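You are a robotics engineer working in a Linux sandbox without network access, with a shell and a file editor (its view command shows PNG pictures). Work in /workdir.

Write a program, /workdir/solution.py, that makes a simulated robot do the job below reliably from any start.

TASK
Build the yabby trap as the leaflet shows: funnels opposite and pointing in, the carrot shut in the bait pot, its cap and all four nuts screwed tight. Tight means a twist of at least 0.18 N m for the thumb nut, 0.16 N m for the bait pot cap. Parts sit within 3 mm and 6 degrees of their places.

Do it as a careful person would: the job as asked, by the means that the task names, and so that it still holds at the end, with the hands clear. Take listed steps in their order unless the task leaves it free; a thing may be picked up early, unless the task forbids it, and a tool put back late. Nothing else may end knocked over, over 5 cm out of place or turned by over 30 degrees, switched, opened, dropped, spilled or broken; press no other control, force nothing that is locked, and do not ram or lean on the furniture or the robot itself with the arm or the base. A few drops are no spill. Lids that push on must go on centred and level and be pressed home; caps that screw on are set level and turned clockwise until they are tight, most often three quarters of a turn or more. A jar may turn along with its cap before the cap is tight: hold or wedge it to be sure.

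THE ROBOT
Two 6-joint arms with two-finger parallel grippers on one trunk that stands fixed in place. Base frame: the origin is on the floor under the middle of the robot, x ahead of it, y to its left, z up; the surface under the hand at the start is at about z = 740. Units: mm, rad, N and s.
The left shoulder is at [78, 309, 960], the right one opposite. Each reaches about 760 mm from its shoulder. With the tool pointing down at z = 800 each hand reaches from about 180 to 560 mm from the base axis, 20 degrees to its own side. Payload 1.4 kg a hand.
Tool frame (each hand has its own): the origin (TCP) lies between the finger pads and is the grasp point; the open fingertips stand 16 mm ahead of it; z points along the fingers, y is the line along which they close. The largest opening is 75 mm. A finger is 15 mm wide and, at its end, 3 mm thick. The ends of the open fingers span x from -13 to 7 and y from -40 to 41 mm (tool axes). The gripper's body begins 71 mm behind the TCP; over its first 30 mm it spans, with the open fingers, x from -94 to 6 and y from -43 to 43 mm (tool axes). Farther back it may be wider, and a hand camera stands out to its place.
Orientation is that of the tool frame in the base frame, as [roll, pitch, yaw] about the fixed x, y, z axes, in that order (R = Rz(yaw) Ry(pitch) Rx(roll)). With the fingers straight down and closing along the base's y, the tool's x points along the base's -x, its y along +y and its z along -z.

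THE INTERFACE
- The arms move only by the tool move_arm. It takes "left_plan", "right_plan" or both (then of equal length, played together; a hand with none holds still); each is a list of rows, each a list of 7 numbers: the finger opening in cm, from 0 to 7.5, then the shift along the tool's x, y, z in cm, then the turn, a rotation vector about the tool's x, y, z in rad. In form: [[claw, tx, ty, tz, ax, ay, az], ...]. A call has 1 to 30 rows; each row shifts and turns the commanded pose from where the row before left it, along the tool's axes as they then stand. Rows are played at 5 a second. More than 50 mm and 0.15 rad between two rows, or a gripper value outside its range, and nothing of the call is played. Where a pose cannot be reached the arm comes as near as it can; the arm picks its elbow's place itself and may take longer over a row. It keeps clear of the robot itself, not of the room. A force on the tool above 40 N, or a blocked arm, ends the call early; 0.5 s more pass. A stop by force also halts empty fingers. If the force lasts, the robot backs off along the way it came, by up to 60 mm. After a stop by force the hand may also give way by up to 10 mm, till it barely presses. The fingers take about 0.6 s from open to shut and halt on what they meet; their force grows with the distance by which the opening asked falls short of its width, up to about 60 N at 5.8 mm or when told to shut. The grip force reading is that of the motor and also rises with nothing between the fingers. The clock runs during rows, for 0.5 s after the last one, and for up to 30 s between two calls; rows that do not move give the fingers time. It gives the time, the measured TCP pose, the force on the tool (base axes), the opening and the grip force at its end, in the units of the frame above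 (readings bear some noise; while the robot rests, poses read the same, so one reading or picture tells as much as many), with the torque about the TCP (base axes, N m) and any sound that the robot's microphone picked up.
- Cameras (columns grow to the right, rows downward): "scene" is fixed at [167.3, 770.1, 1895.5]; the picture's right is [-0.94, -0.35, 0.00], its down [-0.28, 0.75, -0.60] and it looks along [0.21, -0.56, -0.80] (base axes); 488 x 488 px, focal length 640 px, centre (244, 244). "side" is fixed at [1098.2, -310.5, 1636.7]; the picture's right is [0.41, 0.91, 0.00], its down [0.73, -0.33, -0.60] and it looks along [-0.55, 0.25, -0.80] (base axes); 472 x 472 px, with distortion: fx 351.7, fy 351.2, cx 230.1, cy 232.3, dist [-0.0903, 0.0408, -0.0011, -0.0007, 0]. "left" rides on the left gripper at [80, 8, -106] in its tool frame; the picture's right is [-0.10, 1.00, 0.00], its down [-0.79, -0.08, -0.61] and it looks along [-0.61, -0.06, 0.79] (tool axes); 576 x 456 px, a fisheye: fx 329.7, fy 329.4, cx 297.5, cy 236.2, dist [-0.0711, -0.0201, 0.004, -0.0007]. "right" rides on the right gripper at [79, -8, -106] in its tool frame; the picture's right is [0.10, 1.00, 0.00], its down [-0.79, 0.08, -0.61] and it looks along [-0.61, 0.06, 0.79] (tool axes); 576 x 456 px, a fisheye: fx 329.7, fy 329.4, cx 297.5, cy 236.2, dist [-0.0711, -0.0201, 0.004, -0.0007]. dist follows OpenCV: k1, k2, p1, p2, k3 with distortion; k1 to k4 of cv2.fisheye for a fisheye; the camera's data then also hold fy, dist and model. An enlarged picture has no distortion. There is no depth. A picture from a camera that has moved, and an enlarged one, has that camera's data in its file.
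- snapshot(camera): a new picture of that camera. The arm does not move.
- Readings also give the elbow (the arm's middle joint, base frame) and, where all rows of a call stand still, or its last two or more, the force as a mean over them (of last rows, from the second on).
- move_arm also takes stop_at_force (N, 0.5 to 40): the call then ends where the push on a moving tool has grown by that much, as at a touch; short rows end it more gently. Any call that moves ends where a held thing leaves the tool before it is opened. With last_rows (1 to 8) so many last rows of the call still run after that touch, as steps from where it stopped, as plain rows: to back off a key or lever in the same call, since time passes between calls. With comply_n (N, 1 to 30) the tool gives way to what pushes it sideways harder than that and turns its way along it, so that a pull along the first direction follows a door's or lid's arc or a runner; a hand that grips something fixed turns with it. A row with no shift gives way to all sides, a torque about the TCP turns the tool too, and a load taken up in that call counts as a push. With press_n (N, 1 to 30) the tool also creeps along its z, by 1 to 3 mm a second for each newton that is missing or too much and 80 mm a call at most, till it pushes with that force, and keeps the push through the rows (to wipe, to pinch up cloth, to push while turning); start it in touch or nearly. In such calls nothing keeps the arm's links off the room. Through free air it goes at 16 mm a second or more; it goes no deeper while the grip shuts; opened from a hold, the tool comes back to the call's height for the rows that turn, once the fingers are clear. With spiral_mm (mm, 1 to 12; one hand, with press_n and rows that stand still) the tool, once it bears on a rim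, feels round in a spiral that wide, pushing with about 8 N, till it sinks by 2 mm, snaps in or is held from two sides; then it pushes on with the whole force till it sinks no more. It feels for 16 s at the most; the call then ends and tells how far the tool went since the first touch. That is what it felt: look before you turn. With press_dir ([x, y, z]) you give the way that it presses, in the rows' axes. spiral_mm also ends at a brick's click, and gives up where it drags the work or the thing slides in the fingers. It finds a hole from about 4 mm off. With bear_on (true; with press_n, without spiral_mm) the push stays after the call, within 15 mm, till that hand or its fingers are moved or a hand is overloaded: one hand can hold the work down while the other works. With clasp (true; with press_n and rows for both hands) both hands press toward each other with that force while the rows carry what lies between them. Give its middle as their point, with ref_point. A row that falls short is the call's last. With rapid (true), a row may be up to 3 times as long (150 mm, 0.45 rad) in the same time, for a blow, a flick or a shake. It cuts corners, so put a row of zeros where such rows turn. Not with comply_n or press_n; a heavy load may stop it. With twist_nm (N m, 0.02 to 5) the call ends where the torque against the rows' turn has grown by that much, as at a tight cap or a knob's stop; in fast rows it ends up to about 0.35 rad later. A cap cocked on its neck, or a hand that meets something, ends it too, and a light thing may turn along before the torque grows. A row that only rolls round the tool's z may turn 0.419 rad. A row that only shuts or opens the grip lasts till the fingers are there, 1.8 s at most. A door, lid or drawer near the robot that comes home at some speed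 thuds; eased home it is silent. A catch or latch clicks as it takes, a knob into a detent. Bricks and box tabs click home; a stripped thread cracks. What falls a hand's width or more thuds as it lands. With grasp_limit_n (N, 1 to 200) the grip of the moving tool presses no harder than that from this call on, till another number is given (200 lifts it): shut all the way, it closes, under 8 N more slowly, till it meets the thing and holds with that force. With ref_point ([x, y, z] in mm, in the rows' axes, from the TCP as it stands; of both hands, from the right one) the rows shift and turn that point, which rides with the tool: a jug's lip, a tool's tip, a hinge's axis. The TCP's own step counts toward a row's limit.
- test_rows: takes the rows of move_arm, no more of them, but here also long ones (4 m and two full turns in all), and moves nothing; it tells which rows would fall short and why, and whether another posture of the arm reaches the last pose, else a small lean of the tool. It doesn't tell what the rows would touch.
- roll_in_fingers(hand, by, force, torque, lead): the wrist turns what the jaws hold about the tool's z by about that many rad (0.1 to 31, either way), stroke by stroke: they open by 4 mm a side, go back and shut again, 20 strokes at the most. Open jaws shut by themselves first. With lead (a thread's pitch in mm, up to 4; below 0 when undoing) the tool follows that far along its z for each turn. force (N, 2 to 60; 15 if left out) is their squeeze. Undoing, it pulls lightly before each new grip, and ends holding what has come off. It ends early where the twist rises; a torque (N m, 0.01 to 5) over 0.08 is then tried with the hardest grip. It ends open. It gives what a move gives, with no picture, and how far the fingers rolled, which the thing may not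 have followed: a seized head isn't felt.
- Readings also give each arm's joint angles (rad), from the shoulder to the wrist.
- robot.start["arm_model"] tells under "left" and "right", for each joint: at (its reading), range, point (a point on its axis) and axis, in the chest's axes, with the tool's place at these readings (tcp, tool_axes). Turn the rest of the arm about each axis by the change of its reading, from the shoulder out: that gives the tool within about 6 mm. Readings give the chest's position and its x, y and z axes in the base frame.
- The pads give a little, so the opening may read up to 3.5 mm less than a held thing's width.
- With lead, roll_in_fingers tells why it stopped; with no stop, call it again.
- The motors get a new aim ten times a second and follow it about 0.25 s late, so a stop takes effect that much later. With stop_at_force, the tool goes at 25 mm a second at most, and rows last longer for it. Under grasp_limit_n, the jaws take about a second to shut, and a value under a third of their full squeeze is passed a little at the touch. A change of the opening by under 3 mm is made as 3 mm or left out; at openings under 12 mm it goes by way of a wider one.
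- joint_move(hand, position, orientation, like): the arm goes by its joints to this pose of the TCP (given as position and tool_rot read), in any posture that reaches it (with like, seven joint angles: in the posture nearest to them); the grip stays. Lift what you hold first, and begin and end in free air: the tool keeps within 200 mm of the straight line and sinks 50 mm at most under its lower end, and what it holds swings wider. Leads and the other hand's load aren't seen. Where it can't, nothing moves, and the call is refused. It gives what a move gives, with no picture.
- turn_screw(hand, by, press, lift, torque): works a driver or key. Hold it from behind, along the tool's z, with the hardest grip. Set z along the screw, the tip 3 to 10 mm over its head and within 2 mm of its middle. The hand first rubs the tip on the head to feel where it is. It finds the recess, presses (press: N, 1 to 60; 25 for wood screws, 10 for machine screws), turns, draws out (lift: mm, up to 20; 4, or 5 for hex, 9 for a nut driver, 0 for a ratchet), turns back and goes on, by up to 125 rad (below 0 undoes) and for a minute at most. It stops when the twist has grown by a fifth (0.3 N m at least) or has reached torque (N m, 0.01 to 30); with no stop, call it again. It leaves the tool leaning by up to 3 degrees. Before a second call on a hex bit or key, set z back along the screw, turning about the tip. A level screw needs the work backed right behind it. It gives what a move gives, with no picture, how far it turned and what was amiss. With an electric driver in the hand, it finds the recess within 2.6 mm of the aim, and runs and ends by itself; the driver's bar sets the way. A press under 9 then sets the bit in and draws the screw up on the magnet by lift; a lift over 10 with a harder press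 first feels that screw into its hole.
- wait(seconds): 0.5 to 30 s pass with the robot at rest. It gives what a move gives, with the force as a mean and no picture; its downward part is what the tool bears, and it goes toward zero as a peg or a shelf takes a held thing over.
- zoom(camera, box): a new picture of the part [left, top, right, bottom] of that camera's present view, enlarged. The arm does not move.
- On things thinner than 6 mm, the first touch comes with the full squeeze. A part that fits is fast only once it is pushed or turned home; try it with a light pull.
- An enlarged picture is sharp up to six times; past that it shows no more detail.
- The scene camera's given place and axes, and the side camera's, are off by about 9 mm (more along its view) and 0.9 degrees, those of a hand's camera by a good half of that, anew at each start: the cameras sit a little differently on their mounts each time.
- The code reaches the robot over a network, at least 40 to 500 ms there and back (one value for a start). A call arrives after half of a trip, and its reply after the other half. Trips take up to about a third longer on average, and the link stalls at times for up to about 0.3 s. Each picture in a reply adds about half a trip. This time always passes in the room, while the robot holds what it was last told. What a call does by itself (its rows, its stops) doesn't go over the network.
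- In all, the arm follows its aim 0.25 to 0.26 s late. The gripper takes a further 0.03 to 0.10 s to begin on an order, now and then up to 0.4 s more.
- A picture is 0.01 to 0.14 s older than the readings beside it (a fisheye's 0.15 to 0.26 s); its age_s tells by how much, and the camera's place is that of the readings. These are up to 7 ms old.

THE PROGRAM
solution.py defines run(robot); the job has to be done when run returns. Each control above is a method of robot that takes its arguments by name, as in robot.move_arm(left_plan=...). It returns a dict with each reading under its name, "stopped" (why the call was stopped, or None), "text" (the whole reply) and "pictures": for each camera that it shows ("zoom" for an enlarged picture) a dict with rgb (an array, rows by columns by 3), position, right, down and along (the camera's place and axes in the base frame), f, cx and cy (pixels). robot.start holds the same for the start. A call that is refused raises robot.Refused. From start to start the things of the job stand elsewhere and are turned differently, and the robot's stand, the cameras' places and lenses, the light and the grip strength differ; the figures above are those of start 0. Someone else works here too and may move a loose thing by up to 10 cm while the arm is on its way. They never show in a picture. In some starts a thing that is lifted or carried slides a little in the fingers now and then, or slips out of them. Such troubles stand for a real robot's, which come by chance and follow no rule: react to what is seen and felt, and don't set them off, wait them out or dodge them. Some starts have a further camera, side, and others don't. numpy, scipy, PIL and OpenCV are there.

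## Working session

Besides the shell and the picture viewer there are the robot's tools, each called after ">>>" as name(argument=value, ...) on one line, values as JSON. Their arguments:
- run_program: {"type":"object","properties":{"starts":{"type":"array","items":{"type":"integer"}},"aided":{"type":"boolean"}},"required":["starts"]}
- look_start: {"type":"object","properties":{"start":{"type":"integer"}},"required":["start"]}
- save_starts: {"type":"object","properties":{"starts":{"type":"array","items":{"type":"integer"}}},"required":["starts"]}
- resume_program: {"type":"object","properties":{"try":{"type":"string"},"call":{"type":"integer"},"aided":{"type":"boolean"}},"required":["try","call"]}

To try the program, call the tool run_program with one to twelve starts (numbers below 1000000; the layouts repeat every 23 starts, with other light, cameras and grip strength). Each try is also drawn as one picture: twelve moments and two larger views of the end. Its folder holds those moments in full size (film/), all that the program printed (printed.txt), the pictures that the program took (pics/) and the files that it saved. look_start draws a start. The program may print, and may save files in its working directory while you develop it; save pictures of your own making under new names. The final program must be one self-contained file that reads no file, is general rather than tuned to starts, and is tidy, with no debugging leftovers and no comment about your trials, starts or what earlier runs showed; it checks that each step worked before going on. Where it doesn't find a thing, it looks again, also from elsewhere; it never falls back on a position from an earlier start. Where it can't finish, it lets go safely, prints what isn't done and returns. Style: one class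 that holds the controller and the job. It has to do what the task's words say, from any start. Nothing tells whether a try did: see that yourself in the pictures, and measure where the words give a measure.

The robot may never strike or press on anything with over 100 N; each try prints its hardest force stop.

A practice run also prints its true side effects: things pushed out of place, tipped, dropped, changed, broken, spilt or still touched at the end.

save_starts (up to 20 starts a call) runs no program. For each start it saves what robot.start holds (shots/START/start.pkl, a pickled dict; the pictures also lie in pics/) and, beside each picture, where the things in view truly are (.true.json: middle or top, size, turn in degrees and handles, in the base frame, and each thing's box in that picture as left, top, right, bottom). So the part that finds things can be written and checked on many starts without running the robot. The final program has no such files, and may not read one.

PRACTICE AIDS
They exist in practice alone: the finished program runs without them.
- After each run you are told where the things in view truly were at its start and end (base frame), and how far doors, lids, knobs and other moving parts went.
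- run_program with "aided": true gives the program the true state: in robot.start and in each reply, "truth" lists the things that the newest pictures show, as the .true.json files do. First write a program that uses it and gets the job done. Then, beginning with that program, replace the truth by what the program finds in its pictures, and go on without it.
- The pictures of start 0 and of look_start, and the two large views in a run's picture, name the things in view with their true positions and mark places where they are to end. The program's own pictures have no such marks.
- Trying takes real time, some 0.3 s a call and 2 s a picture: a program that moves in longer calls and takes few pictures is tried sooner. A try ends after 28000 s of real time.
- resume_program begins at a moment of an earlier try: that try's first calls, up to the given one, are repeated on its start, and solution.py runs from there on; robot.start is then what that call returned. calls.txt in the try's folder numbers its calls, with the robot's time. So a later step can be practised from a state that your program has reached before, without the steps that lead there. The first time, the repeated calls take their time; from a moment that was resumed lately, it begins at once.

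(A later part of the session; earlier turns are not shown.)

```bash
cd /workdir; cat src/b_vision.py
```

```text
# ------------------------------------------------------------------ pictures

OPEN_VIEW = SimpleNamespace(solids=[], balls=np.zeros((0, 4)))


def camera_pose(picture):
    pose = shift(*picture["position"])
    left, _, right = np.linalg.svd(np.array([picture["right"], picture["down"], picture["along"]]).T)
    pose[:3, :3] = left @ right
    return pose


def project(picture, points):
    """Pixels (column, row) of points given in the camera's axes."""
    aside = length(points[..., :2]) + 1e-9
    angle = np.arctan2(aside, points[..., 2])
    terms = picture.get("dist")
    if picture.get("model") == "fisheye":
        angle = np.minimum(angle, 1.5)
        radius = angle * np.polyval([*terms[::-1], 1], angle ** 2)
    else:
        radius = np.tan(np.minimum(angle, 1.45))
        if terms is not None:
            square = np.minimum(radius ** 2, 1.2)
            radius = radius * (1 + terms[0] * square + terms[1] * square ** 2)
    focal = [picture["f"], picture.get("fy", picture["f"])]
    return points[..., :2] * (radius / aside)[..., None] * focal + [picture["cx"] - 0.5, picture["cy"] - 0.5]


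def in_picture(picture, points, border=3):
    rows, columns = picture["rgb"].shape[:2]
    pixels = project(picture, points)
    inside = (pixels > border).all(-1) & (pixels < [columns - 1 - border, rows - 1 - border]).all(-1)
    return inside & (points[..., 2] > 0.48 * length(points))


def ramp(values, low, high):
    return np.clip((values - low) / (high - low), 0, 1)


def likeness(rgb, colour):
    """From 0 to 1, how much each pixel is green, orange or brass."""
    red, green, blue = np.moveaxis(rgb.astype(np.float32) + 6, -1, 0)
    if colour == "green":
        return ramp((green - red) / (green + red), -0.04, 0.22)
    if colour == "orange":
        return ramp((red - green) / (red + green), 0.08, 0.32)
    return ramp((green - blue) / (green + blue), 0.14, 0.42)


def features(picture, colour):
    """The channels in which a part's edges are sought."""
    cache = picture.setdefault("features", {})
    if colour not in cache:
        rgb = picture["rgb"].astype(np.float32)
        if colour:
            cache[colour] = (likeness(rgb, colour) * 100)[..., None]
        else:
            red, green, blue = np.moveaxis(rgb, -1, 0)
            cache[colour] = np.dstack([rgb.mean(2), red - blue, green - (red + blue) / 2])
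    return cache[colour]


def edge_points(picture, model, pose, scenery, spacing=7.0):
    """Points on the edges of a part (own axes) that show at this pose (camera axes).

    Returned with the edges' directions and a direction that leads out of the part.
    """
    eye = inverse(pose)[:3, 3]
    start, end, first, second, crease = np.moveaxis(model.edges, 1, 0)
    sight = eye - (start + end) / 2
    lit_first, lit_second = (first * sight).sum(1) > 0, (second * sight).sum(1) > 0
    shown = (lit_first != lit_second) | (lit_first & (crease[:, 0] > 0))
    start, end, outward = start[shown], end[shown], (first + second)[shown]
    span = length(np.diff(project(picture, carry(pose, np.stack([start, end], 1))), axis=1))[:, 0]
    total = np.r_[0, np.cumsum(np.minimum(span, 2500) / min(spacing, span.sum() / 14 + 0.1))]
    marks = np.arange(0.5, total[-1], 1.0)
    edge = np.searchsorted(total, marks) - 1
    part = (marks - total[edge]) / np.diff(total)[edge]
    along = (end - start)[edge]
    points = start[edge] + along * part[:, None]
    keep = in_picture(picture, carry(pose, points), 5)
    solids = scenery.solids + [(pose @ solid, half) for solid, half in model.solids]
    keep[keep] = ~hidden(carry(pose, points[keep]), solids, scenery.balls)
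    return points[keep], (along / length(along)[:, None])[keep], outward[edge][keep]


def edge_pixels(picture, pose, edges):
    """For edge points: pixels, outward normals, rates by a twist of the part, and pixels per mm."""
    points, along, outward = edges
    pixels = project(picture, carry(pose, points))
    by_point = np.stack([project(picture, carry(pose, points + step)) - pixels for step in np.eye(3) * 0.01], -1) * 100
    tangent = np.einsum("nij,nj->ni", by_point, along)
    normals = tangent[:, ::-1] * [1, -1] / (length(tangent)[:, None] + 1e-9)
    normals *= np.where(np.einsum("ni,nij,nj->n", normals, by_point, outward) < 0, -1, 1)[:, None]
    rates = np.concatenate([np.cross(points[:, None], by_point), by_point], -1)
    return pixels, normals, rates, length(np.einsum("ni,nij->nj", normals, by_point))


def edge_strength(change):
    """From the change of the channels along an outward normal (last axis)."""
    return np.maximum(-change[..., 0], 0) if change.shape[-1] == 1 else length(change)


def nearest_edges(channels, pixels, normals, reach):
    """How far along its normal each point has a likely edge, and that edge's clearness."""
    steps = np.arange(-reach - 2, reach + 3)
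    grid = (pixels[:, None, None] + steps[:, None, None] * normals[:, None, None]
            + np.arange(-2, 3)[:, None] * (normals[:, ::-1] * [1, -1])[:, None, None]).astype(np.float32)
    grid = grid.reshape(len(pixels), -1, 2)
    values = cv2.remap(channels, grid[..., 0], grid[..., 1], cv2.INTER_LINEAR, borderMode=cv2.BORDER_REPLICATE)
    values = values.reshape(len(pixels), len(steps), 5, -1).mean(2)
    strength = edge_strength(values[:, 2:] - values[:, :-2]) / 2
    before, middle, after = strength[:, :-2], strength[:, 1:-1], strength[:, 2:]
    merit = ((middle >= before) & (middle > after) & (middle > 2.5)) * np.minimum(middle, 25) ** 0.7
    merit = merit * np.exp(-2 * (steps[2:-2] / reach) ** 2)
    best = np.arange(len(pixels)), merit.argmax(1)
    bend = np.minimum(before[best] - 2 * middle[best] + after[best], -1e-6)
    offset = best[1] - reach + np.clip((before[best] - after[best]) / bend / 2, -0.5, 0.5)
    return offset, (merit[best] > 0) * np.minimum(middle[best] / 10, 1)


def likely_twists(channels, pixels, normals, rates, spread, count):
    """Searches the spread of a part's pose; gives the best twists and the search's grain in pixels."""
    root = np.linalg.cholesky(spread)
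    across = np.einsum("ni,nij->nj", normals, rates) @ root
    sizes = np.linalg.svd(across, compute_uv=False) / math.sqrt(len(pixels))
    grain = 1.5
    while np.prod(np.maximum(1, 3 * sizes / grain)) > 5000:
        grain *= 1.2
    if sizes[0] < 1.0:
        return [np.zeros(6)], grain
    small = cv2.GaussianBlur(channels, (0, 0), max(0.3 * grain, 0.7))
    small = cv2.resize(small, None, fx=1.4 / grain, fy=1.4 / grain, interpolation=cv2.INTER_AREA)
    small = small.reshape(small.shape[:2] + (-1,))
    down, right = np.gradient(small, axis=(0, 1))
    angles = np.arange(16) * PI / 8
    maps = []
    for angle in angles:
        facing = edge_strength(right * math.cos(angle) + down * math.sin(angle))
        sideways = length(down * math.cos(angle) - right * math.sin(angle))
        clear = np.maximum(facing - sideways, 0)
        maps.append(np.pad(cv2.GaussianBlur(clear / (clear + 8), (0, 0), 0.8), 1))
    maps = np.array(maps)
    chosen = np.arange(len(pixels))[::len(pixels) // 120 + 1]
    bins = np.round(np.arctan2(normals[chosen, 1], normals[chosen, 0]) * 8 / PI).astype(int) % 16
    moves = (rates[chosen] @ root * 1.4 / grain).reshape(-1, 6).T.astype(np.float32)
    origin = ((pixels[chosen] + 0.5) * 1.4 / grain + 1).astype(np.float32)

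    def merit(draws):
        cells = (origin + (draws.astype(np.float32) @ moves).reshape(len(draws), -1, 2)).astype(np.int32)
        found = maps[bins, cells[..., 1].clip(0, maps.shape[1] - 1), cells[..., 0].clip(0, maps.shape[2] - 1)]
        return found.mean(1) * np.exp(-0.008 * (draws ** 2).sum(1))

    axes = np.linalg.svd(across, full_matrices=False)[2]
    random = np.random.default_rng(0)
    widths = 1.4 * (sizes > 0.3 * grain)
    draws = random.normal(size=(int(np.prod(np.maximum(1, 3 * sizes / grain)) * 4) + 200, 6)) * widths @ axes
    scores, best = merit(draws), []
    while len(best) < count and scores.max() > 0.6 * (best[0][1] if best else 0):
        top = draws[scores.argmax()]
        near = top + random.normal(size=(150, 6)) * np.minimum(widths, 0.5 * grain / (sizes + 1e-9)) @ axes
        near = np.vstack([top, near])
        best.append((near[merit(near).argmax()], scores.max()))
        scores[length((draws - top) @ axes.T * sizes) < 2.5 * grain] = -1
    return [root @ draw for draw, _ in best], grain


def refine(picture, model, expected, spread, pose, scenery, grain):
    """Draws a pose onto the picture's edges; the part may look a little stouter or leaner than its model."""
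    channels, prior = features(picture, model.colour), np.linalg.inv(spread)
    reaches = [int(reach) for reach in grain * 2.5 * 0.62 ** np.arange(8) if reach > 4] + [4, 3, 3]
    stout = 0.0
    for round_, reach in enumerate(reaches):
        if round_ in (0, len(reaches) - 3):
            edges = edge_points(picture, model, pose, scenery)
            if len(edges[0]) < 8:
                return None
        pixels, normals, rates, scale = edge_pixels(picture, pose, edges)
        swell = np.hypot(0.55 if model.colour else 0.25, 0.18 * scale)
        offset, clearness = nearest_edges(channels, pixels + normals * (swell * stout)[:, None], normals, reach)
        across = np.einsum("ni,nij->nj", normals, rates)
        noise = np.hypot(max(0.18 * reach, 0.5), 0.12 * scale)
        away, miss, offset = twist(inverse(expected) @ pose), offset / noise, offset + swell * stout
        for soft in (3.0, 1.5, 1.5):
            weight = clearness / noise ** 2 / (1 + (miss / soft) ** 2) ** 2 * min(1, (60 / len(miss)) ** 0.5)
            share = weight * swell / (weight @ swell ** 2 + 1 / (1 + stout ** 2 / 2))
            weighted = weight[:, None] * (across - np.outer(swell, share @ across))
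            information, pull = weighted.T @ across, weighted.T @ offset
            step = np.linalg.solve(information + prior, pull - prior @ away)
            stout = share @ (offset - across @ step)
            miss = (offset - across @ step - swell * stout) / noise
        seen = pose @ motion(np.linalg.solve(information + prior * 1e-3, pull + prior @ step * 1e-3))
        pose = pose @ motion(step)
    agrees = clearness * np.exp(-miss ** 2 / 4)
    away = twist(inverse(expected) @ pose)
    level = np.abs(edges[1][:, 2]) < 0.5
    return SimpleNamespace(pose=pose, seen=seen, information=information, match=agrees.mean(), points=len(agrees),
                           level_match=agrees @ level / (level.sum() + 1),
                           surprise=math.sqrt(away @ prior @ away + stout ** 2), pixels=pixels, agrees=agrees, stout=stout)


def fit_edges(picture, model, expected, spread, scenery):
    """The pose (camera axes) near the expected one at which a part's edges best match the picture."""
    edges = edge_points(picture, model, expected, scenery)
    if len(edges[0]) < 8:
        return None
    pixels, normals, rates, _ = edge_pixels(picture, expected, edges)
    twists, grain = likely_twists(features(picture, model.colour), pixels, normals, rates, spread, 4)
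    fits = [refine(picture, model, expected, spread, expected @ motion(guess), scenery, grain) for guess in twists]
    return max(filter(None, fits), default=None,
               key=lambda fit: fit.match * min(1, fit.points / len(pixels)) ** 0.5 - 0.006 * fit.surprise ** 2)


# ------------------------------------------------------------------ first sight of things

CELL = 3.0
CELLS = np.moveaxis(np.mgrid[-150:1000:CELL, -850:850:CELL, 0:1][..., 0], 0, -1).astype(np.float32)


def mark(colour, height, width, least, yaws=(0,), doubt=4.0):
    """What shows a part in a top view, the least match that proves it, the yaws to try and the doubt in mm."""
    step = yaws[1] - yaws[0] if len(yaws) > 1 else 2e-4
    return SimpleNamespace(colour=colour, height=height, width=width, least=least, yaws=yaws, doubt=doubt,
                           sigmas=[1e-4, 1e-4, step / 2, 300, 300, 0.05])


MARKS = {"base": mark("orange", 28, 43, 0.55, np.arange(-2.5, 3) * PI / 12, 6),
         "rack": mark("green", 62, 230, 0.4, np.arange(-2, 3) * 0.2, 18),
         "rim": mark("brass", GRIP_HEIGHT, 26, 0.55, np.arange(-1, 2) * 0.2, 7),
         "cap": mark("orange", 12, 52, 0.65), "carrot": mark("orange", 24, 29, 0.65), "nut": mark("brass", 7, 26, 0.6),
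         "post": mark(None, POST_HEIGHT, 22, 0.68, np.arange(3) * PI / 6)}


def proof(fit, kind, lying=False):
    """How well a fit proves a part; a standing post has to show its ends, as any rod or leg has upright edges."""
    if fit is None:
        return 0.0
    return min(fit.match, fit.level_match + 0.25 * lying if kind == "post" else 1) - 0.006 * fit.surprise ** 2


def disc(diameter):
    return cv2.getStructuringElement(cv2.MORPH_ELLIPSE, (int(diameter / CELL) // 2 * 2 + 1,) * 2)


def sample(picture, channels, points):
    """The values of a picture's channels at points (camera axes)."""
    pixels = project(picture, points).astype(np.float32)
    return cv2.remap(np.ascontiguousarray(channels), pixels[..., 0], pixels[..., 1], cv2.INTER_LINEAR)


def top_view(picture, eye, height):
    """A picture laid out on a level plane over the table, and which of the CELLS it shows."""
    points = carry(inverse(eye) @ shift(z=TABLE + height), CELLS)
    return sample(picture, picture["rgb"], points), in_picture(picture, points)


def paleness(picture, eye, height):
    """How much the cells of a top view stand out from what is round them as a post's bare metal does."""
    rgb, seen = top_view(picture, eye, height)
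    red, _, blue = np.moveaxis(rgb.astype(np.float32) + 6, -1, 0)
    pale = cv2.morphologyEx(cv2.GaussianBlur((blue - red) / (blue + red), (0, 0), 1.2), cv2.MORPH_TOPHAT, disc(39))
    bright = cv2.GaussianBlur(blue, (0, 0), 1.5)
    pale = cv2.GaussianBlur(pale, (0, 0), 1.5) * ramp(bright / cv2.blur(blue, (15, 15)), 0.8, 1.05)
    return pale * ramp(bright, 50, 90) * cv2.erode(seen.astype(np.uint8), disc(15))


def lying_posts(picture, eye):
    """Pale bars of a post's length, the likeliest first."""
    pale, yaws, merits = np.minimum(paleness(picture, eye, 20), 0.06), np.arange(24) * PI / 24, []
    for yaw in yaws:
        along, across = np.abs(np.tensordot(spin(2, -yaw)[:2, :2], np.mgrid[-78:79:CELL, -78:79:CELL], 1))
        line, ends = (across < 2) & (along < 40), (across < 9) * np.select([along < 56, along < 78], [1, -1])
        weakest, bounded = cv2.erode(pale, line.astype(np.uint8)), cv2.filter2D(pale, -1, ends / ends.sum())
        merits.append(np.minimum(2 * weakest, 0.6 * bounded))
    merit, way = cv2.GaussianBlur(np.max(merits, 0), (0, 0), 1), np.argmax(merits, 0)
    peaks = (merit == cv2.dilate(merit, disc(39))) & (merit > 0.008)
    middles, yaws = CELLS[peaks] + [0, 0, TABLE + TOPPLING["post"][0]], yaws[way[peaks]]
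    return [(middles[k], yaws[k], PI / 2) for k in np.argsort(-merit[peaks])]


def post_tops(picture, eye):
    """Pale spots that have an upright shaft under them, the likeliest first."""
    pale = paleness(picture, eye, POST_HEIGHT)
    peaks = (pale == cv2.dilate(pale, disc(24))) & (pale > 0.008)
    if not peaks.any():
        return []
    tops = CELLS[peaks] + [0, 0, TABLE + POST_HEIGHT]
    across = np.cross(tops - eye[:3, 3], [0, 0, 1])
    rows = tops[:, None] + (across / length(across)[:, None])[:, None] * np.arange(-18, 19, 1.5)[:, None]
    shafts = np.hstack([rows - [0, 0, down] for down in range(20, 105, 6)])
    shade = sample(picture, picture["rgb"].mean(2).astype(np.float32), carry(inverse(eye), shafts))
    stripes = np.diff(np.log(shade + 10).reshape(len(tops), -1, rows.shape[1]))
    usual = np.median(stripes, 1)
    merit = np.minimum(pale[peaks], 0.06) ** 0.5 * usual.std(1) / (np.abs(stripes - usual[:, None]).mean((1, 2)) + 0.03)
    return [(tops[k], 0.0, 0.0) for k in np.argsort(-merit) if merit[k] > 0.18]


def guesses(picture, eye, kind, known, strayed):
    """Marks, yaws and tilts at which a picture suggests a part, beside some known solids; the likeliest first."""
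    if kind == "post":
        in_turn = itertools.zip_longest(post_tops(picture, eye), lying_posts(picture, eye) if strayed else [])
        return [guess for pair in in_turn for guess in pair if guess]
    sign, found = MARKS[kind], []
    rgb, seen = top_view(picture, eye, sign.height)
    orange = seen & (likeness(rgb, "orange") > 0.6)
    mask = seen & (likeness(rgb, sign.colour) > 0.5) & (orange == (sign.colour == "orange"))
    rays = carry(inverse(eye) @ shift(z=TABLE + sign.height), CELLS[mask])
    mask[mask] = ~hidden(2 * rays, [(inverse(eye) @ pose, half + 3) for pose, half in known], OPEN_VIEW.balls)
    mask = cv2.morphologyEx(mask.astype(np.uint8), cv2.MORPH_OPEN, np.ones((2, 2)), anchor=(0, 0))
    mask = cv2.morphologyEx(mask, cv2.MORPH_CLOSE, disc(sign.width / 3.5))
    for contour in cv2.findContours(mask, cv2.RETR_EXTERNAL, cv2.CHAIN_APPROX_NONE)[0]:
        rim = CELLS[contour[:, 0, 1], contour[:, 0, 0], :2]
        middle, sides, angle = cv2.minAreaRect(rim)
        misfit = abs(min(sides) + CELL - sign.width) / sign.width
        if misfit > (0.65 if strayed else 0.35):
            continue
        yaw = 0.0
        if kind == "rim":
            yaw, misfit = math.radians(angle + 90 * (sides[1] > sides[0])), abs(max(sides) - 56)
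        elif kind == "rack":
            funnels = orange & (cv2.fillConvexPoly(np.zeros_like(mask), cv2.convexHull(contour), 1) > 0)
            if not funnels.any():
                continue
            x, y = CELLS[funnels].mean(0)[:2] - middle
            yaw = math.atan2(-x, y)
        found.append((misfit, ((*middle, TABLE + sign.height), yaw, 0.0)))
    return [guess for _, guess in sorted(found)]


def pot_is_filled(picture, base):
    """Whether the pot's mouth is as bright an orange as its lip, for a pose of the base in the camera's axes."""
    rings = np.array([np.c_[circle(radius), np.full(24, POT_TOP)] for radius in (6, 19.6)])
    rgb = sample(picture, picture["rgb"], carry(base, rings))
    mouth, lip = np.median(likeness(rgb, "orange") * rgb[..., 0], 1)
    return mouth > max(0.75 * lip, 30)


def hull_of(cells):
    hull = cv2.convexHull(cv2.findNonZero(cells.astype(np.uint8)))
    return cv2.fillConvexPoly(np.zeros(cells.shape, np.uint8), hull, 1) > 0


def cell_of(points):
    """The index of the cells under points."""
    index = np.round((points[..., :2] - CELLS[0, 0, :2]) / CELL).astype(int).clip(0, np.array(CELLS.shape[:2]) - 1)
    return index[..., 0], index[..., 1]


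def bare_table(picture, eye, inside):
    """The cells in which a picture shows the same plain surface as inside a patch of the table, and all it shows."""
    rgb, seen = top_view(picture, eye, 0)
    if (seen & inside).sum() < 2000:
        return np.zeros((2, *seen.shape), bool)
    logs = np.log(rgb.astype(np.float32) + 6)
    tint = cv2.blur(logs[..., :2] - logs[..., 1:], (3, 3))
    step = cv2.morphologyEx(cv2.medianBlur(logs[..., 1], 3), cv2.MORPH_GRADIENT, disc(15))
    plain = (length(tint - np.median(tint[seen & inside], 0)) < 0.06) & (step < np.median(step[seen & inside]) + 0.07)
    labels = cv2.connectedComponents(cv2.morphologyEx((plain & seen).astype(np.uint8), cv2.MORPH_OPEN, disc(24)))[1]
    return np.isin(labels, labels[inside]) & (labels > 0), seen


def table_depth(views, things):
    """For each cell, how far it lies inside the table's working area; from (picture, eye) pairs and the things' places.

    The area ends at the table's edge; behind the things, where the leaflet stands, only what shows bare counts.
    """
    inside = np.zeros(CELLS.shape[:2], bool)
    inside[cell_of(things)] = True
    inside = hull_of(inside)
    votes, voters = np.sum([bare_table(*view, inside) for view in views], 0)
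    bare = cv2.morphologyEx((votes > np.maximum(0.42 * (voters + 1), 2)).astype(np.uint8), cv2.MORPH_OPEN, disc(45)) > 0
    near = np.min([length(CELLS[..., :2] - [60, 300 * side]) for side in SIDE.values()], 0) < 430
    table = (hull_of(inside | bare) & (hull_of(inside | near) | bare)).astype(np.uint8)
    gaps = cv2.connectedComponents(1 - table)[1]
    table[np.bincount(gaps.ravel())[gaps] < 2000] = 1
    return (cv2.distanceTransform(table, cv2.DIST_L2, 5) - cv2.distanceTransform(1 - table, cv2.DIST_L2, 5)) * CELL
```

```bash
cd /workdir; cat src/e_handle.py; grep -n "def rim_shape" -A22 src/a_geometry.py; grep -n "^HOLDS" -B12 -A22 src/a_geometry.py
```

```text
    # -------------------------------------------------------------- taking and leaving parts

    def rest(self, hand):
        return self.travel(hand, shift(255, 390 * SIDE[hand], 1010) @ spin(1, -0.15) @ DOWN)

    def make_way(self, hand, tools):
        """Sends the other arm to rest if it stands near the hand's coming poses."""
        other = OTHER[hand]
        coming = self.balls(hand, self.reach(hand, np.array(tools))[0], rough_hand_balls(hand, 75))
        standing = self.balls(other, self.true_joints(other), rough_hand_balls(other, 75))
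        if self.arms[other].load is None and room_to_balls(standing, coming).min() < 50:
            self.rest(other)

    def go(self, hand, goal, *then):
        """Travels to a pose, with the other arm out of the way."""
        self.make_way(hand, [goal, *then])
        if not (self.travel(hand, goal) or self.rest(OTHER[hand]) and self.travel(hand, goal)):
            raise Setback(f"the {hand} arm found no way")

    def ease(self, hand, tools):
        """How comfortable the worst of a series of tool poses (first axis) is; negative if out of reach."""
        return np.minimum(self.reach(hand, tools)[1].min(0), 0.45)

    @staticmethod
    def stages(hold, tool):
        """The tool's poses for taking a part: near it, nearer, on it and lifted."""
        return np.array([tool @ shift(z=-BACK_OFF), tool @ shift(z=-BACK_OFF / 2), tool, shift(z=hold.lift) @ tool])

    def choose_grasp(self, part, hold, goals, rise, costs=0.0, hands=SIDE):
        """The best hand, grasp and goal for taking a part to one of some goals, or None."""
        taking = self.stages(hold, self.pose(part) @ hold.grasps)
        placed = goals[:, None] @ hold.grasps
        placing = np.array([placed, shift(z=rise) @ placed, placed @ shift(z=-BACK_OFF / 2)])
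        choices = []
        for hand in hands:
            (at_part, part_ease), (at_goal, goal_ease) = self.reach(hand, taking), self.reach(hand, placing)
            part_ease, goal_ease = part_ease.min(0).clip(0, 0.45), goal_ease.min(0).clip(0, 0.45)
            cost = (hold.costs + np.reshape(costs, (-1, 1)) + 0.05 / (part_ease + 0.03) + 0.1 / (goal_ease + 0.03)
                    + strain(at_part).max(0) + strain(at_goal).max(0))
            good = (part_ease > 0.02) & (goal_ease > 0.06) & above_table(hand, hold.opening, placed)
            good &= above_table(hand, hold.opening, taking[2]) & (np.where(good, cost, np.inf).argsort(0).argsort(0) < 4)
            room, found = self.room_check(hand, [part], hold.opening, grasping=True), 0
            for goal, grasp in np.argwhere(good)[np.argsort(cost[good])]:
                rooms = room(np.vstack([at_part[:, grasp], at_goal[:, goal, grasp]]))
                if rooms.min() > 1:
                    choices.append(SimpleNamespace(hand=hand, hold=hold, grasp=hold.grasps[grasp], goal=goals[goal],
                                                   cost=cost[goal, grasp] + 3 / rooms[:4].min() + 3 / rooms[4:].min()))
                    found += 1
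                if found == 24:
                    break
        return min(choices, default=None, key=lambda choice: choice.cost)

    def settle(self, hand, goal, within=1.2, tries=2):
        """Slides to a pose until the pads stand there."""
        for _ in range(tries):
            self.slide(hand, goal)
            if length(carry(self.tool(hand), PAD) - carry(goal, PAD))[0] < within:
                break

    def see(self, hand, part):
        """Measures a part in a close picture of it; from low down, glare takes the colour off a nut's top."""
        picture = self.close_up(hand, self.outline(part))
        return self.track(picture, part, STRAY) or part.kind == "nut" and hand in SIDE and self.measure(picture, part, 0.3)

    def view(self, hand, bodies, target, distances, keep_clear=()):
        """Takes a hand's camera to where it learns most about bodies, clear of some poses of the other hand."""
        other = OTHER[hand]
        tools, joints = self.viewpoints(hand, target, distances)
        for tool in keep_clear:
            coming = self.balls(other, self.reach(other, tool)[0], rough_hand_balls(other, 40))
            good = room_to_balls(coming, self.balls(hand, joints, rough_hand_balls(hand, 75))) > 25
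            tools, joints = tools[good], joints[good]
        few = self.random.permutation(len(tools))[:45]
        merit = [sum(self.insight(hand, tools[k], body) for body in bodies)
                 - length((joints[k] - self.true_joints(hand)) * LEVERS) / 400 for k in few]
        self.arms[hand].claw = 75.0
        return any(self.travel(hand, tools[k]) for k in few[np.argsort(merit)[::-1][:4]])

    def take(self, part, choice):
        """Closes a hand on a part, after a look from near it and another from between the fingers."""
        hand, hold, grasp = choice.hand, choice.hold, choice.grasp
        arm = self.arms[hand]
        arm.claw, arm.hold = hold.opening, hold
        self.go(hand, *self.stages(hold, self.pose(part) @ grasp))
        for _ in range(3):
            if not self.see(hand, part):
                raise self.lose(part, "is not where it was")
            off = twist(inverse(self.tool(hand)) @ self.pose(part) @ grasp)
            if length(off[3:] / [3, 2, 3]) < 1:
                break
            self.settle(hand, self.pose(part) @ grasp, 2)
        self.grip(hand, 0.0, grasp_limit_n=hold.squeeze)
        if abs(arm.gap - hold.width) > min(4, 0.6 * hold.width):
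            raise self.lose(part, "was missed by the fingers")
        off = twist(inverse(self.tool(hand)) @ self.pose(part) @ grasp) * [0, 1, 0, 1, 0, 1]
        local = motion(off) @ inverse(grasp)
        sigmas = np.multiply(GRIPPED, SQUAT if part.kind in ROUND else 1)
        self.rebase(part, arm.tool, local, sigmas, inverse(local) @ shift(*PAD[0]))
        arm.load = part

    def pick(self, part, choice):
        self.take(part, choice)
        self.slide(choice.hand, shift(z=choice.hold.lift) @ self.tool(choice.hand))

    def holder(self, part):
        return next((hand for hand, arm in self.arms.items() if arm.load is part), None)

    def holding_at(self, hand, pose):
        """The tool's pose that puts its load at a pose."""
        return pose @ inverse(self.arms[hand].load.local)

    def release(self, hand):
        """Stops pressing, opens the fingers and backs off as far as the joints allow."""
        arm = self.arms[hand]
        self.slide(hand, self.tool(hand), free=False, rest=0)
        arm.load = None
        self.grip(hand, arm.hold.opening, grasp_limit_n=200)
        arm.claw = min(arm.claw, arm.gap + 1)
        aways = self.tool(hand) @ shift(z=-BACK_OFF * np.array([1, 0.75, 0.5]))
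        self.slide(hand, aways[np.minimum(self.reach(hand, aways)[1], 0).argmax()], step=18, rest=0)

    def leave_on_table(self, hand, doubt):
        """Lets go of a load that touches the table, and measures it where it comes to rest."""
        part = self.arms[hand].load
        pose, turn = self.pose(part), 1e-4 if part.kind in ROUND else doubt / 100
        posture, yaw = np.eye(4), heading(pose)
        if pose[2, 2] < 0.5:
            posture, yaw, turn = tilted(part.kind, PI / 2), math.atan2(pose[1, 2], pose[0, 2]), 0.1
        place = on_table(*(pose @ inverse(posture))[:2, 3], yaw)
        self.rebase(part, None, place @ posture, [1e-4, 1e-4, turn, doubt, doubt, 0.05], inverse(posture))
        self.release(hand)
        if not self.see(hand, part):
            raise self.lose(part, "is not where it was left")

    def put_down(self, hand, spot):
        """Sets the load gently on a spot of the table."""
        part = self.arms[hand].load
        self.go(hand, self.holding_at(hand, shift(z=self.arms[hand].hold.lift) @ spot), self.holding_at(hand, spot))
        self.see_load(self.picture(hand), part)
        self.slide(hand, self.holding_at(hand, shift(z=4) @ spot), step=8)
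        path = self.reach(hand, self.holding_at(hand, shift(z=[2, 0]) @ spot))[0]
        self.follow(hand, path, free=False, push=self.giving(hand, path, (0, 0, -1 - part.shape.weight), PAD[0]))
        self.leave_on_table(hand, 3)

    def free_spots(self, part, keep_clear, turns=(0.0,), shared=False):
        """Good spots for a part on the table, off the poses that the base or the rim will pass, and their costs.

        They lie in the reach of one hand or, if they are shared, of both.
        """
        pose, balls = self.pose(part), part.shape.balls[::len(part.shape.balls) // 120 + 1]
        least_depth, least_room = (-40, 20) if part.kind == "rim" else (45, 40)
        spots = on_table(*np.mgrid[0:720:20, -660:661:20].reshape(2, -1, 1), heading(pose) + np.array(turns))
        spots = spots.reshape(-1, 4, 4)
        depth = self.table_depth[cell_of(carry(spots, balls[:, :3]))].min(1)
        spots, depth = spots[depth > least_depth], depth[depth > least_depth]
        outs = [out_from(hand, spots) for hand in SIDE]
        out = np.max(outs, 0) - 150 if shared else np.min(outs, 0)
        solids = self.solids([part]) + [(way @ SQUARE[0], SQUARE[1]) for way in keep_clear]
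        solids.append((keep_clear[-1] @ SQUARE[0], SQUARE[1] + least_room - 20))
        room = room_between(solids, carry_balls(spots, balls), 90.0)
        costs = (length(spots[:, :2, 3] - pose[:2, 3]) / 300 + np.maximum(np.abs(out - 310) - 70, 0) / 80
                 + ((90 - room) / 45) ** 2 + np.maximum(-depth, 0) / 20)
        best = [k for k in np.argsort(costs) if room[k] > least_room][:60 * len(turns):3]
        return spots[best], costs[best]

    def put_away(self, hand):
        """Sets the load down on a free spot that suits the way it is held."""
        spots, costs = self.free_spots(self.arms[hand].load, self.pose(self.base)[None])
        spots = spots[:, None] @ spin(2, ALL_ROUND)
        joints, margin = self.reach(hand, self.holding_at(hand, spots))
        room = self.room_check(hand, grasping=True)(joints)
        costs = costs[:, None] + 0.3 / margin.clip(0.001, 0.45) + 20 / room.clip(0.1, 30)
        self.put_down(hand, spots[np.unravel_index(costs.argmin(), costs.shape)])

    def set_aside(self, part, keep_clear, shared=False):
        """Moves a part to a free spot within easy reach; tells whether there is a way to do so."""
        turns = np.arange(-2, 3) * (0.2 if part.kind == "rim" else 0.4)
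        spots, costs = self.free_spots(part, keep_clear, turns, shared)
        for hold in (HOLDS[part.kind], by_the_tips(HOLDS[part.kind])) if len(spots) else ():
            choice = self.choose_grasp(part, hold, spots, hold.lift, costs)
            if choice is not None:
                self.pick(part, choice)
                self.put_down(choice.hand, choice.goal)
                return True
        return False

    def turn_over(self, part):
        """Sets a lying part upright on whichever end suits the hand or, failing that, lays it down in a better place."""
        middle, tilts = TOPPLING[part.kind][1], np.array([*TOPPLING[part.kind][2], PI / 2])
        pose, hold = self.pose(part), RIGHTING[part.kind]
        spots, costs = (found[:8] for found in self.free_spots(part, self.pose(self.base)[None]))
        goals = (spots[:, None, None] @ spin(2, ALL_ROUND[::2, None]) @ [tilted(part.kind, tilt) for tilt in tilts])
        costs = np.broadcast_to(costs[:, None, None] + 10 * tilts, goals.shape[:3])
        choices = []
        for local in (pose, pose @ shift(z=2 * middle) @ spin(1, PI)):
            part.local = local
            choices.append((self.choose_grasp(part, hold, goals.reshape(-1, 4, 4), hold.lift, costs.ravel()), local))
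        choice, part.local = min(choices, key=lambda pair: pair[0].cost if pair[0] else np.inf)
        if choice is None:
            raise Setback(f"the {part.kind} has toppled where it cannot be righted")
        self.pick(part, choice)
        self.put_down(choice.hand, choice.goal)

    def plan_haul(self, part, goals, costs):
        """The best way for the base or the rim to one of some goals, and the parts that have to go first."""
        others = [other for other in self.parts if other.known and other is not part and other.parent is not self.base]
        balls = [carry_balls(self.pose(other), other.shape.balls[other.shape.balls[:, 2] < 25]) for other in others]
        start, best = self.pose(part), (np.inf, None, None)
        for k, bend in itertools.product(np.argsort(costs), (0.0, 0.25, 0.45)):
            if costs[k] > best[0]:
                break
            way = goals[k][:2, 3] - start[:2, 3]
            corner = shift(*way * [bend, -bend]) @ between(start, goals[k], 2)[0]
            poses = np.vstack([[start], between(start, corner, 10), between(corner, goals[k], 10)])
            cost, blockers = costs[k] + bend, []
            for other, filling in zip(others, balls):
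                room = room_between([SQUARE], carry_balls(inverse(poses), filling), 60.0)
                touched = room.min() < min(12, room[0] - 2) or room[-1] < 12
                if other.kind in HOLDS and other.parent is None and other is not self.base:
                    blocks = touched or other.kind != "rim" and room[-1] < 55
                    blockers += [other] * bool(blocks)
                    cost += blocks * (3 if other.kind == "rim" else 0.5)
                else:
                    cost += np.inf if touched else 3 / max(room[4:].min(), 3)
            if cost < best[0]:
                best = cost, poses, blockers
        if best[1] is None:
            raise Setback(f"there is no way to draw the {part.kind} nearer")
        return best[1:]

    def haul(self, part, hold, goals, costs):
        """Clears a way and draws the base or the rim over the table to one of some goals."""
        for _ in self.parts:
            self.recheck()
            poses, blockers = self.plan_haul(part, goals, costs)
            if not any(self.set_aside(blocker, poses) for blocker in blockers):
                break
        choice = self.choose_grasp(part, hold, poses[-1:], 0)
        if blockers or choice is None:
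            raise Setback(f"the {part.kind} cannot be drawn nearer")
        hand, friction = choice.hand, 2.0
        self.make_way(hand, poses @ choice.grasp)
        self.take(part, choice)
        for count, place in enumerate([*poses[2::2], poses[-1], poses[-1]]):
            if count in (3, 6, 8):
                self.track(self.picture(hand), part, (0.002, 0.002, 0.02, 0.7, 0.7, 0.3))
            goal = self.holding_at(hand, place)
            goal[2, 3] = self.tool(hand)[2, 3] + np.clip(goal[2, 3] - self.tool(hand)[2, 3], -3, 3)
            way = (goal - self.tool(hand))[:3, 3] * [1, 1, 0]
            if length(way) > 5:
                path = self.reach(hand, between(self.tool(hand), goal, 4))[0]
                way /= length(way)
                if self.follow(hand, path, rest=0, free=False, push=self.giving(hand, path, friction * way, PAD[0])):
                    break
                friction = np.clip(friction + 0.12 * (goal - self.tool(hand))[:3, 3] @ way, 0, 14)
        self.leave_on_table(hand, 8)

    def choose_hand_over(self, part, goals, rise):
        """How to pick a wall so that the other hand, which gets it turned round, can take it to one of some goals."""
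        give, take, choices = HOLDS["give wall"], HOLDS["take wall"], []
        for giver, way in itertools.product(SIDE, (0, 1)):
            at_part = self.ease(giver, self.stages(give, self.pose(part) @ give.grasps[way]))
            at_goal = self.ease(OTHER[giver], np.array([goals, shift(z=rise) @ goals]) @ take.grasps[1 - way])
            choices.append(SimpleNamespace(hand=giver, hold=give, grasp=give.grasps[way], goal=goals[at_goal.argmax()],
                                           cost=-min(at_part, at_goal.max())))
        return min((choice for choice in choices if choice.cost < -0.03), default=None, key=lambda choice: choice.cost)

    def hand_over(self, giver):
        """Passes a wall from hand to hand over the trap."""
        part, take, taker = self.arms[giver].load, HOLDS["take wall"], OTHER[giver]
        station = shift(200, 30 * SIDE[giver], TABLE + ROD_TOP + 25) @ spin(2, -1.31 * SIDE[giver])
        self.go(giver, station @ HOLDS["give wall"].grasps[0])
        if self.view(taker, [part], self.outline(part).mean(0), (200, 300)):
            self.see_load(self.picture(taker), part)
        far_end = int(inverse(part.local)[0, 3] < 0)
        self.take(part, SimpleNamespace(hand=taker, hold=take, grasp=take.grasps[far_end]))
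        self.release(giver)
349:def rim_shape():
350-    along_x = shift(z=GRIP_HEIGHT) @ spin(1, PI / 2)
351-    edges = prism(rectangle(125), 0, RIM_THICKNESS) + prism(rectangle(99)[::-1], 0, RIM_THICKNESS)
352-    solids = [drum(13, -28, 28, along_x), drum(3, -108, 108, along_x)]
353-    for quarter in QUARTERS:
354-        solids.append(block((99, -125, 0), (125, 125, RIM_THICKNESS), quarter))
355-    solids += [drum(4, RIM_THICKNESS, GRIP_HEIGHT, shift(x)) for x in (-109, 109)]
356-    return shape(edges, solids, None, 2.0, CORNERS[:, :3, 3])
357-
358-
359-def leaflet_shape():
360-    """A board of the size A3 that leans back on its foot."""
361-    lean = spin(1, PI / 6)
362-    return shape(prism(rectangle(1, 210), 0, 297, lean),
363-                 [block((-1, -210, 0), (3, 210, 297), lean), block((0, -210, 0), (190, 210, 1))])
364-
365-
366-def lathe(profile, pose=np.eye(4), count=36):
367-    """Outline edges of a convex body turned from (radius, height) pairs that rise."""
368-    profile = np.array([(0, profile[0][1]), *profile, (0, profile[-1][1])], float)
369-    slope = np.diff(profile, axis=0)
370-    normals = np.c_[slope[:, 1], np.zeros(len(slope)), -slope[:, 0]] / length(slope)[:, None]
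371-    corners = np.c_[profile[:, 0] * (1 + (PI / count) ** 2 / 3), np.zeros(len(profile)), profile[:, 1]]
504-
505-def seats(places, height, yaws, contact, sinks=0.0):
506-    """Place by place, the poses on the base at which a part is let go.
507-
508-    With them go the height at which it first touches and how far it sinks afterwards.
509-    """
510-    poses = (places @ shift(z=height))[:, None] @ spin(2, np.array(yaws, float))
511-    return SimpleNamespace(places=poses, contact=contact, rise=contact + 25 - poses[0, 0, 2, 3], sinks=sinks)
512-
513-
514-WALL_HOLD = hold(grasps([(x, WALL_PINCH, abs(x) / 80) for x in (0, -25, 25, -50, -70)], BOTH_WAYS, TILTS[:6], 0.35),
515-                 3, 26, 45)
516:HOLDS = {"nut": hold(grasps([(0, 10, 0), (0, 12.2, 0.3)], ALL_ROUND, TILTS, 0), 24, 48, 35),
517-         "cap": hold(grasps([(0, 17, 0)], ALL_ROUND, TILTS, 0), 51, 75, 35),
518-         "upright cap": hold(grasps([(0, 17, 0)], ALL_ROUND, [0], 0), 51, 75, 35),
519-         "carrot": hold(grasps([(0, 45, 0)], ALL_ROUND, TILTS, 0), 28, 54, 35, 20),
520-         "post": hold(grasps([(0, 80, 0), (0, 95, 0.2), (0, 105, 0.5)], ALL_ROUND[::6], np.r_[TILTS, 0.98, 1.08], 0.45),
521-                      22, 48, 30),
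522-         "mesh wall": WALL_HOLD, "funnel wall": WALL_HOLD,
523-         "give wall": hold(grasps([(-70, WALL_PINCH, 0)], BOTH_WAYS, TILTS[4:5], 0), 3, 26, 45),
524-         "take wall": hold(grasps([(-50, WALL_PINCH, 0)], BOTH_WAYS, TILTS[5:6], 0), 3, 30, 0),
525-         "rim": hold(grasps([(x, GRIP_HEIGHT, abs(x) / 60) for x in (0, -10)], BOTH_WAYS, TILTS[:6], 0.2,
526-                            np.radians(np.arange(-50, 51, 10))), 25, 48, 30),
527-         "wire": hold(grasps([(x, GRIP_HEIGHT - 1, 0) for x in (-60, -80)], BOTH_WAYS, TILTS, 0.5), 5, 34, 0),
528-         "base": hold(grasps([(0, 36, 0)], ALL_ROUND, TILTS, 0.5), 43, 75, 0, clear_of=SHAPES["base"].solids[1:])}
529-ANY_TILT = np.radians(np.arange(-180, 180, 2.5))
530-RIGHTING = {kind: hold(grasps([(0, height, 0)], BOTH_WAYS, ANY_TILT), HOLDS[kind].width, HOLDS[kind].opening, 35,
531-                       HOLDS[kind].squeeze) for kind, height in (("carrot", 35), ("post", 80))}
532-MIDDLE = np.eye(4)[None]
533-# In the leaflet's order.  The rim's handle runs along the funnel walls.
534-SEATS = {"carrot": seats(MIDDLE, 20, ALL_ROUND, POT_TOP), "cap": seats(MIDDLE, 43, ALL_ROUND, POT_TOP, 5),
535-         "post": seats(CORNERS, SOCKET_FLOOR, ALL_ROUND[::6], ROD_TOP),
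536-         "mesh wall": seats(SLOTS[1::2], 0, BOTH_WAYS, POST_TOP), "funnel wall": seats(SLOTS[::2], 0, [0], POST_TOP),
537-         "rim": seats(MIDDLE, POST_TOP, BOTH_WAYS, ROD_TOP), "nut": seats(CORNERS, 135.5, ALL_ROUND, ROD_TOP, 5.5)}
538-THREADS = {"nut": SimpleNamespace(pitch=1.0, tight=360.0, grasp=grasps([(0, 11.5, 0)], [0], [0], 0)[0][0]),
```

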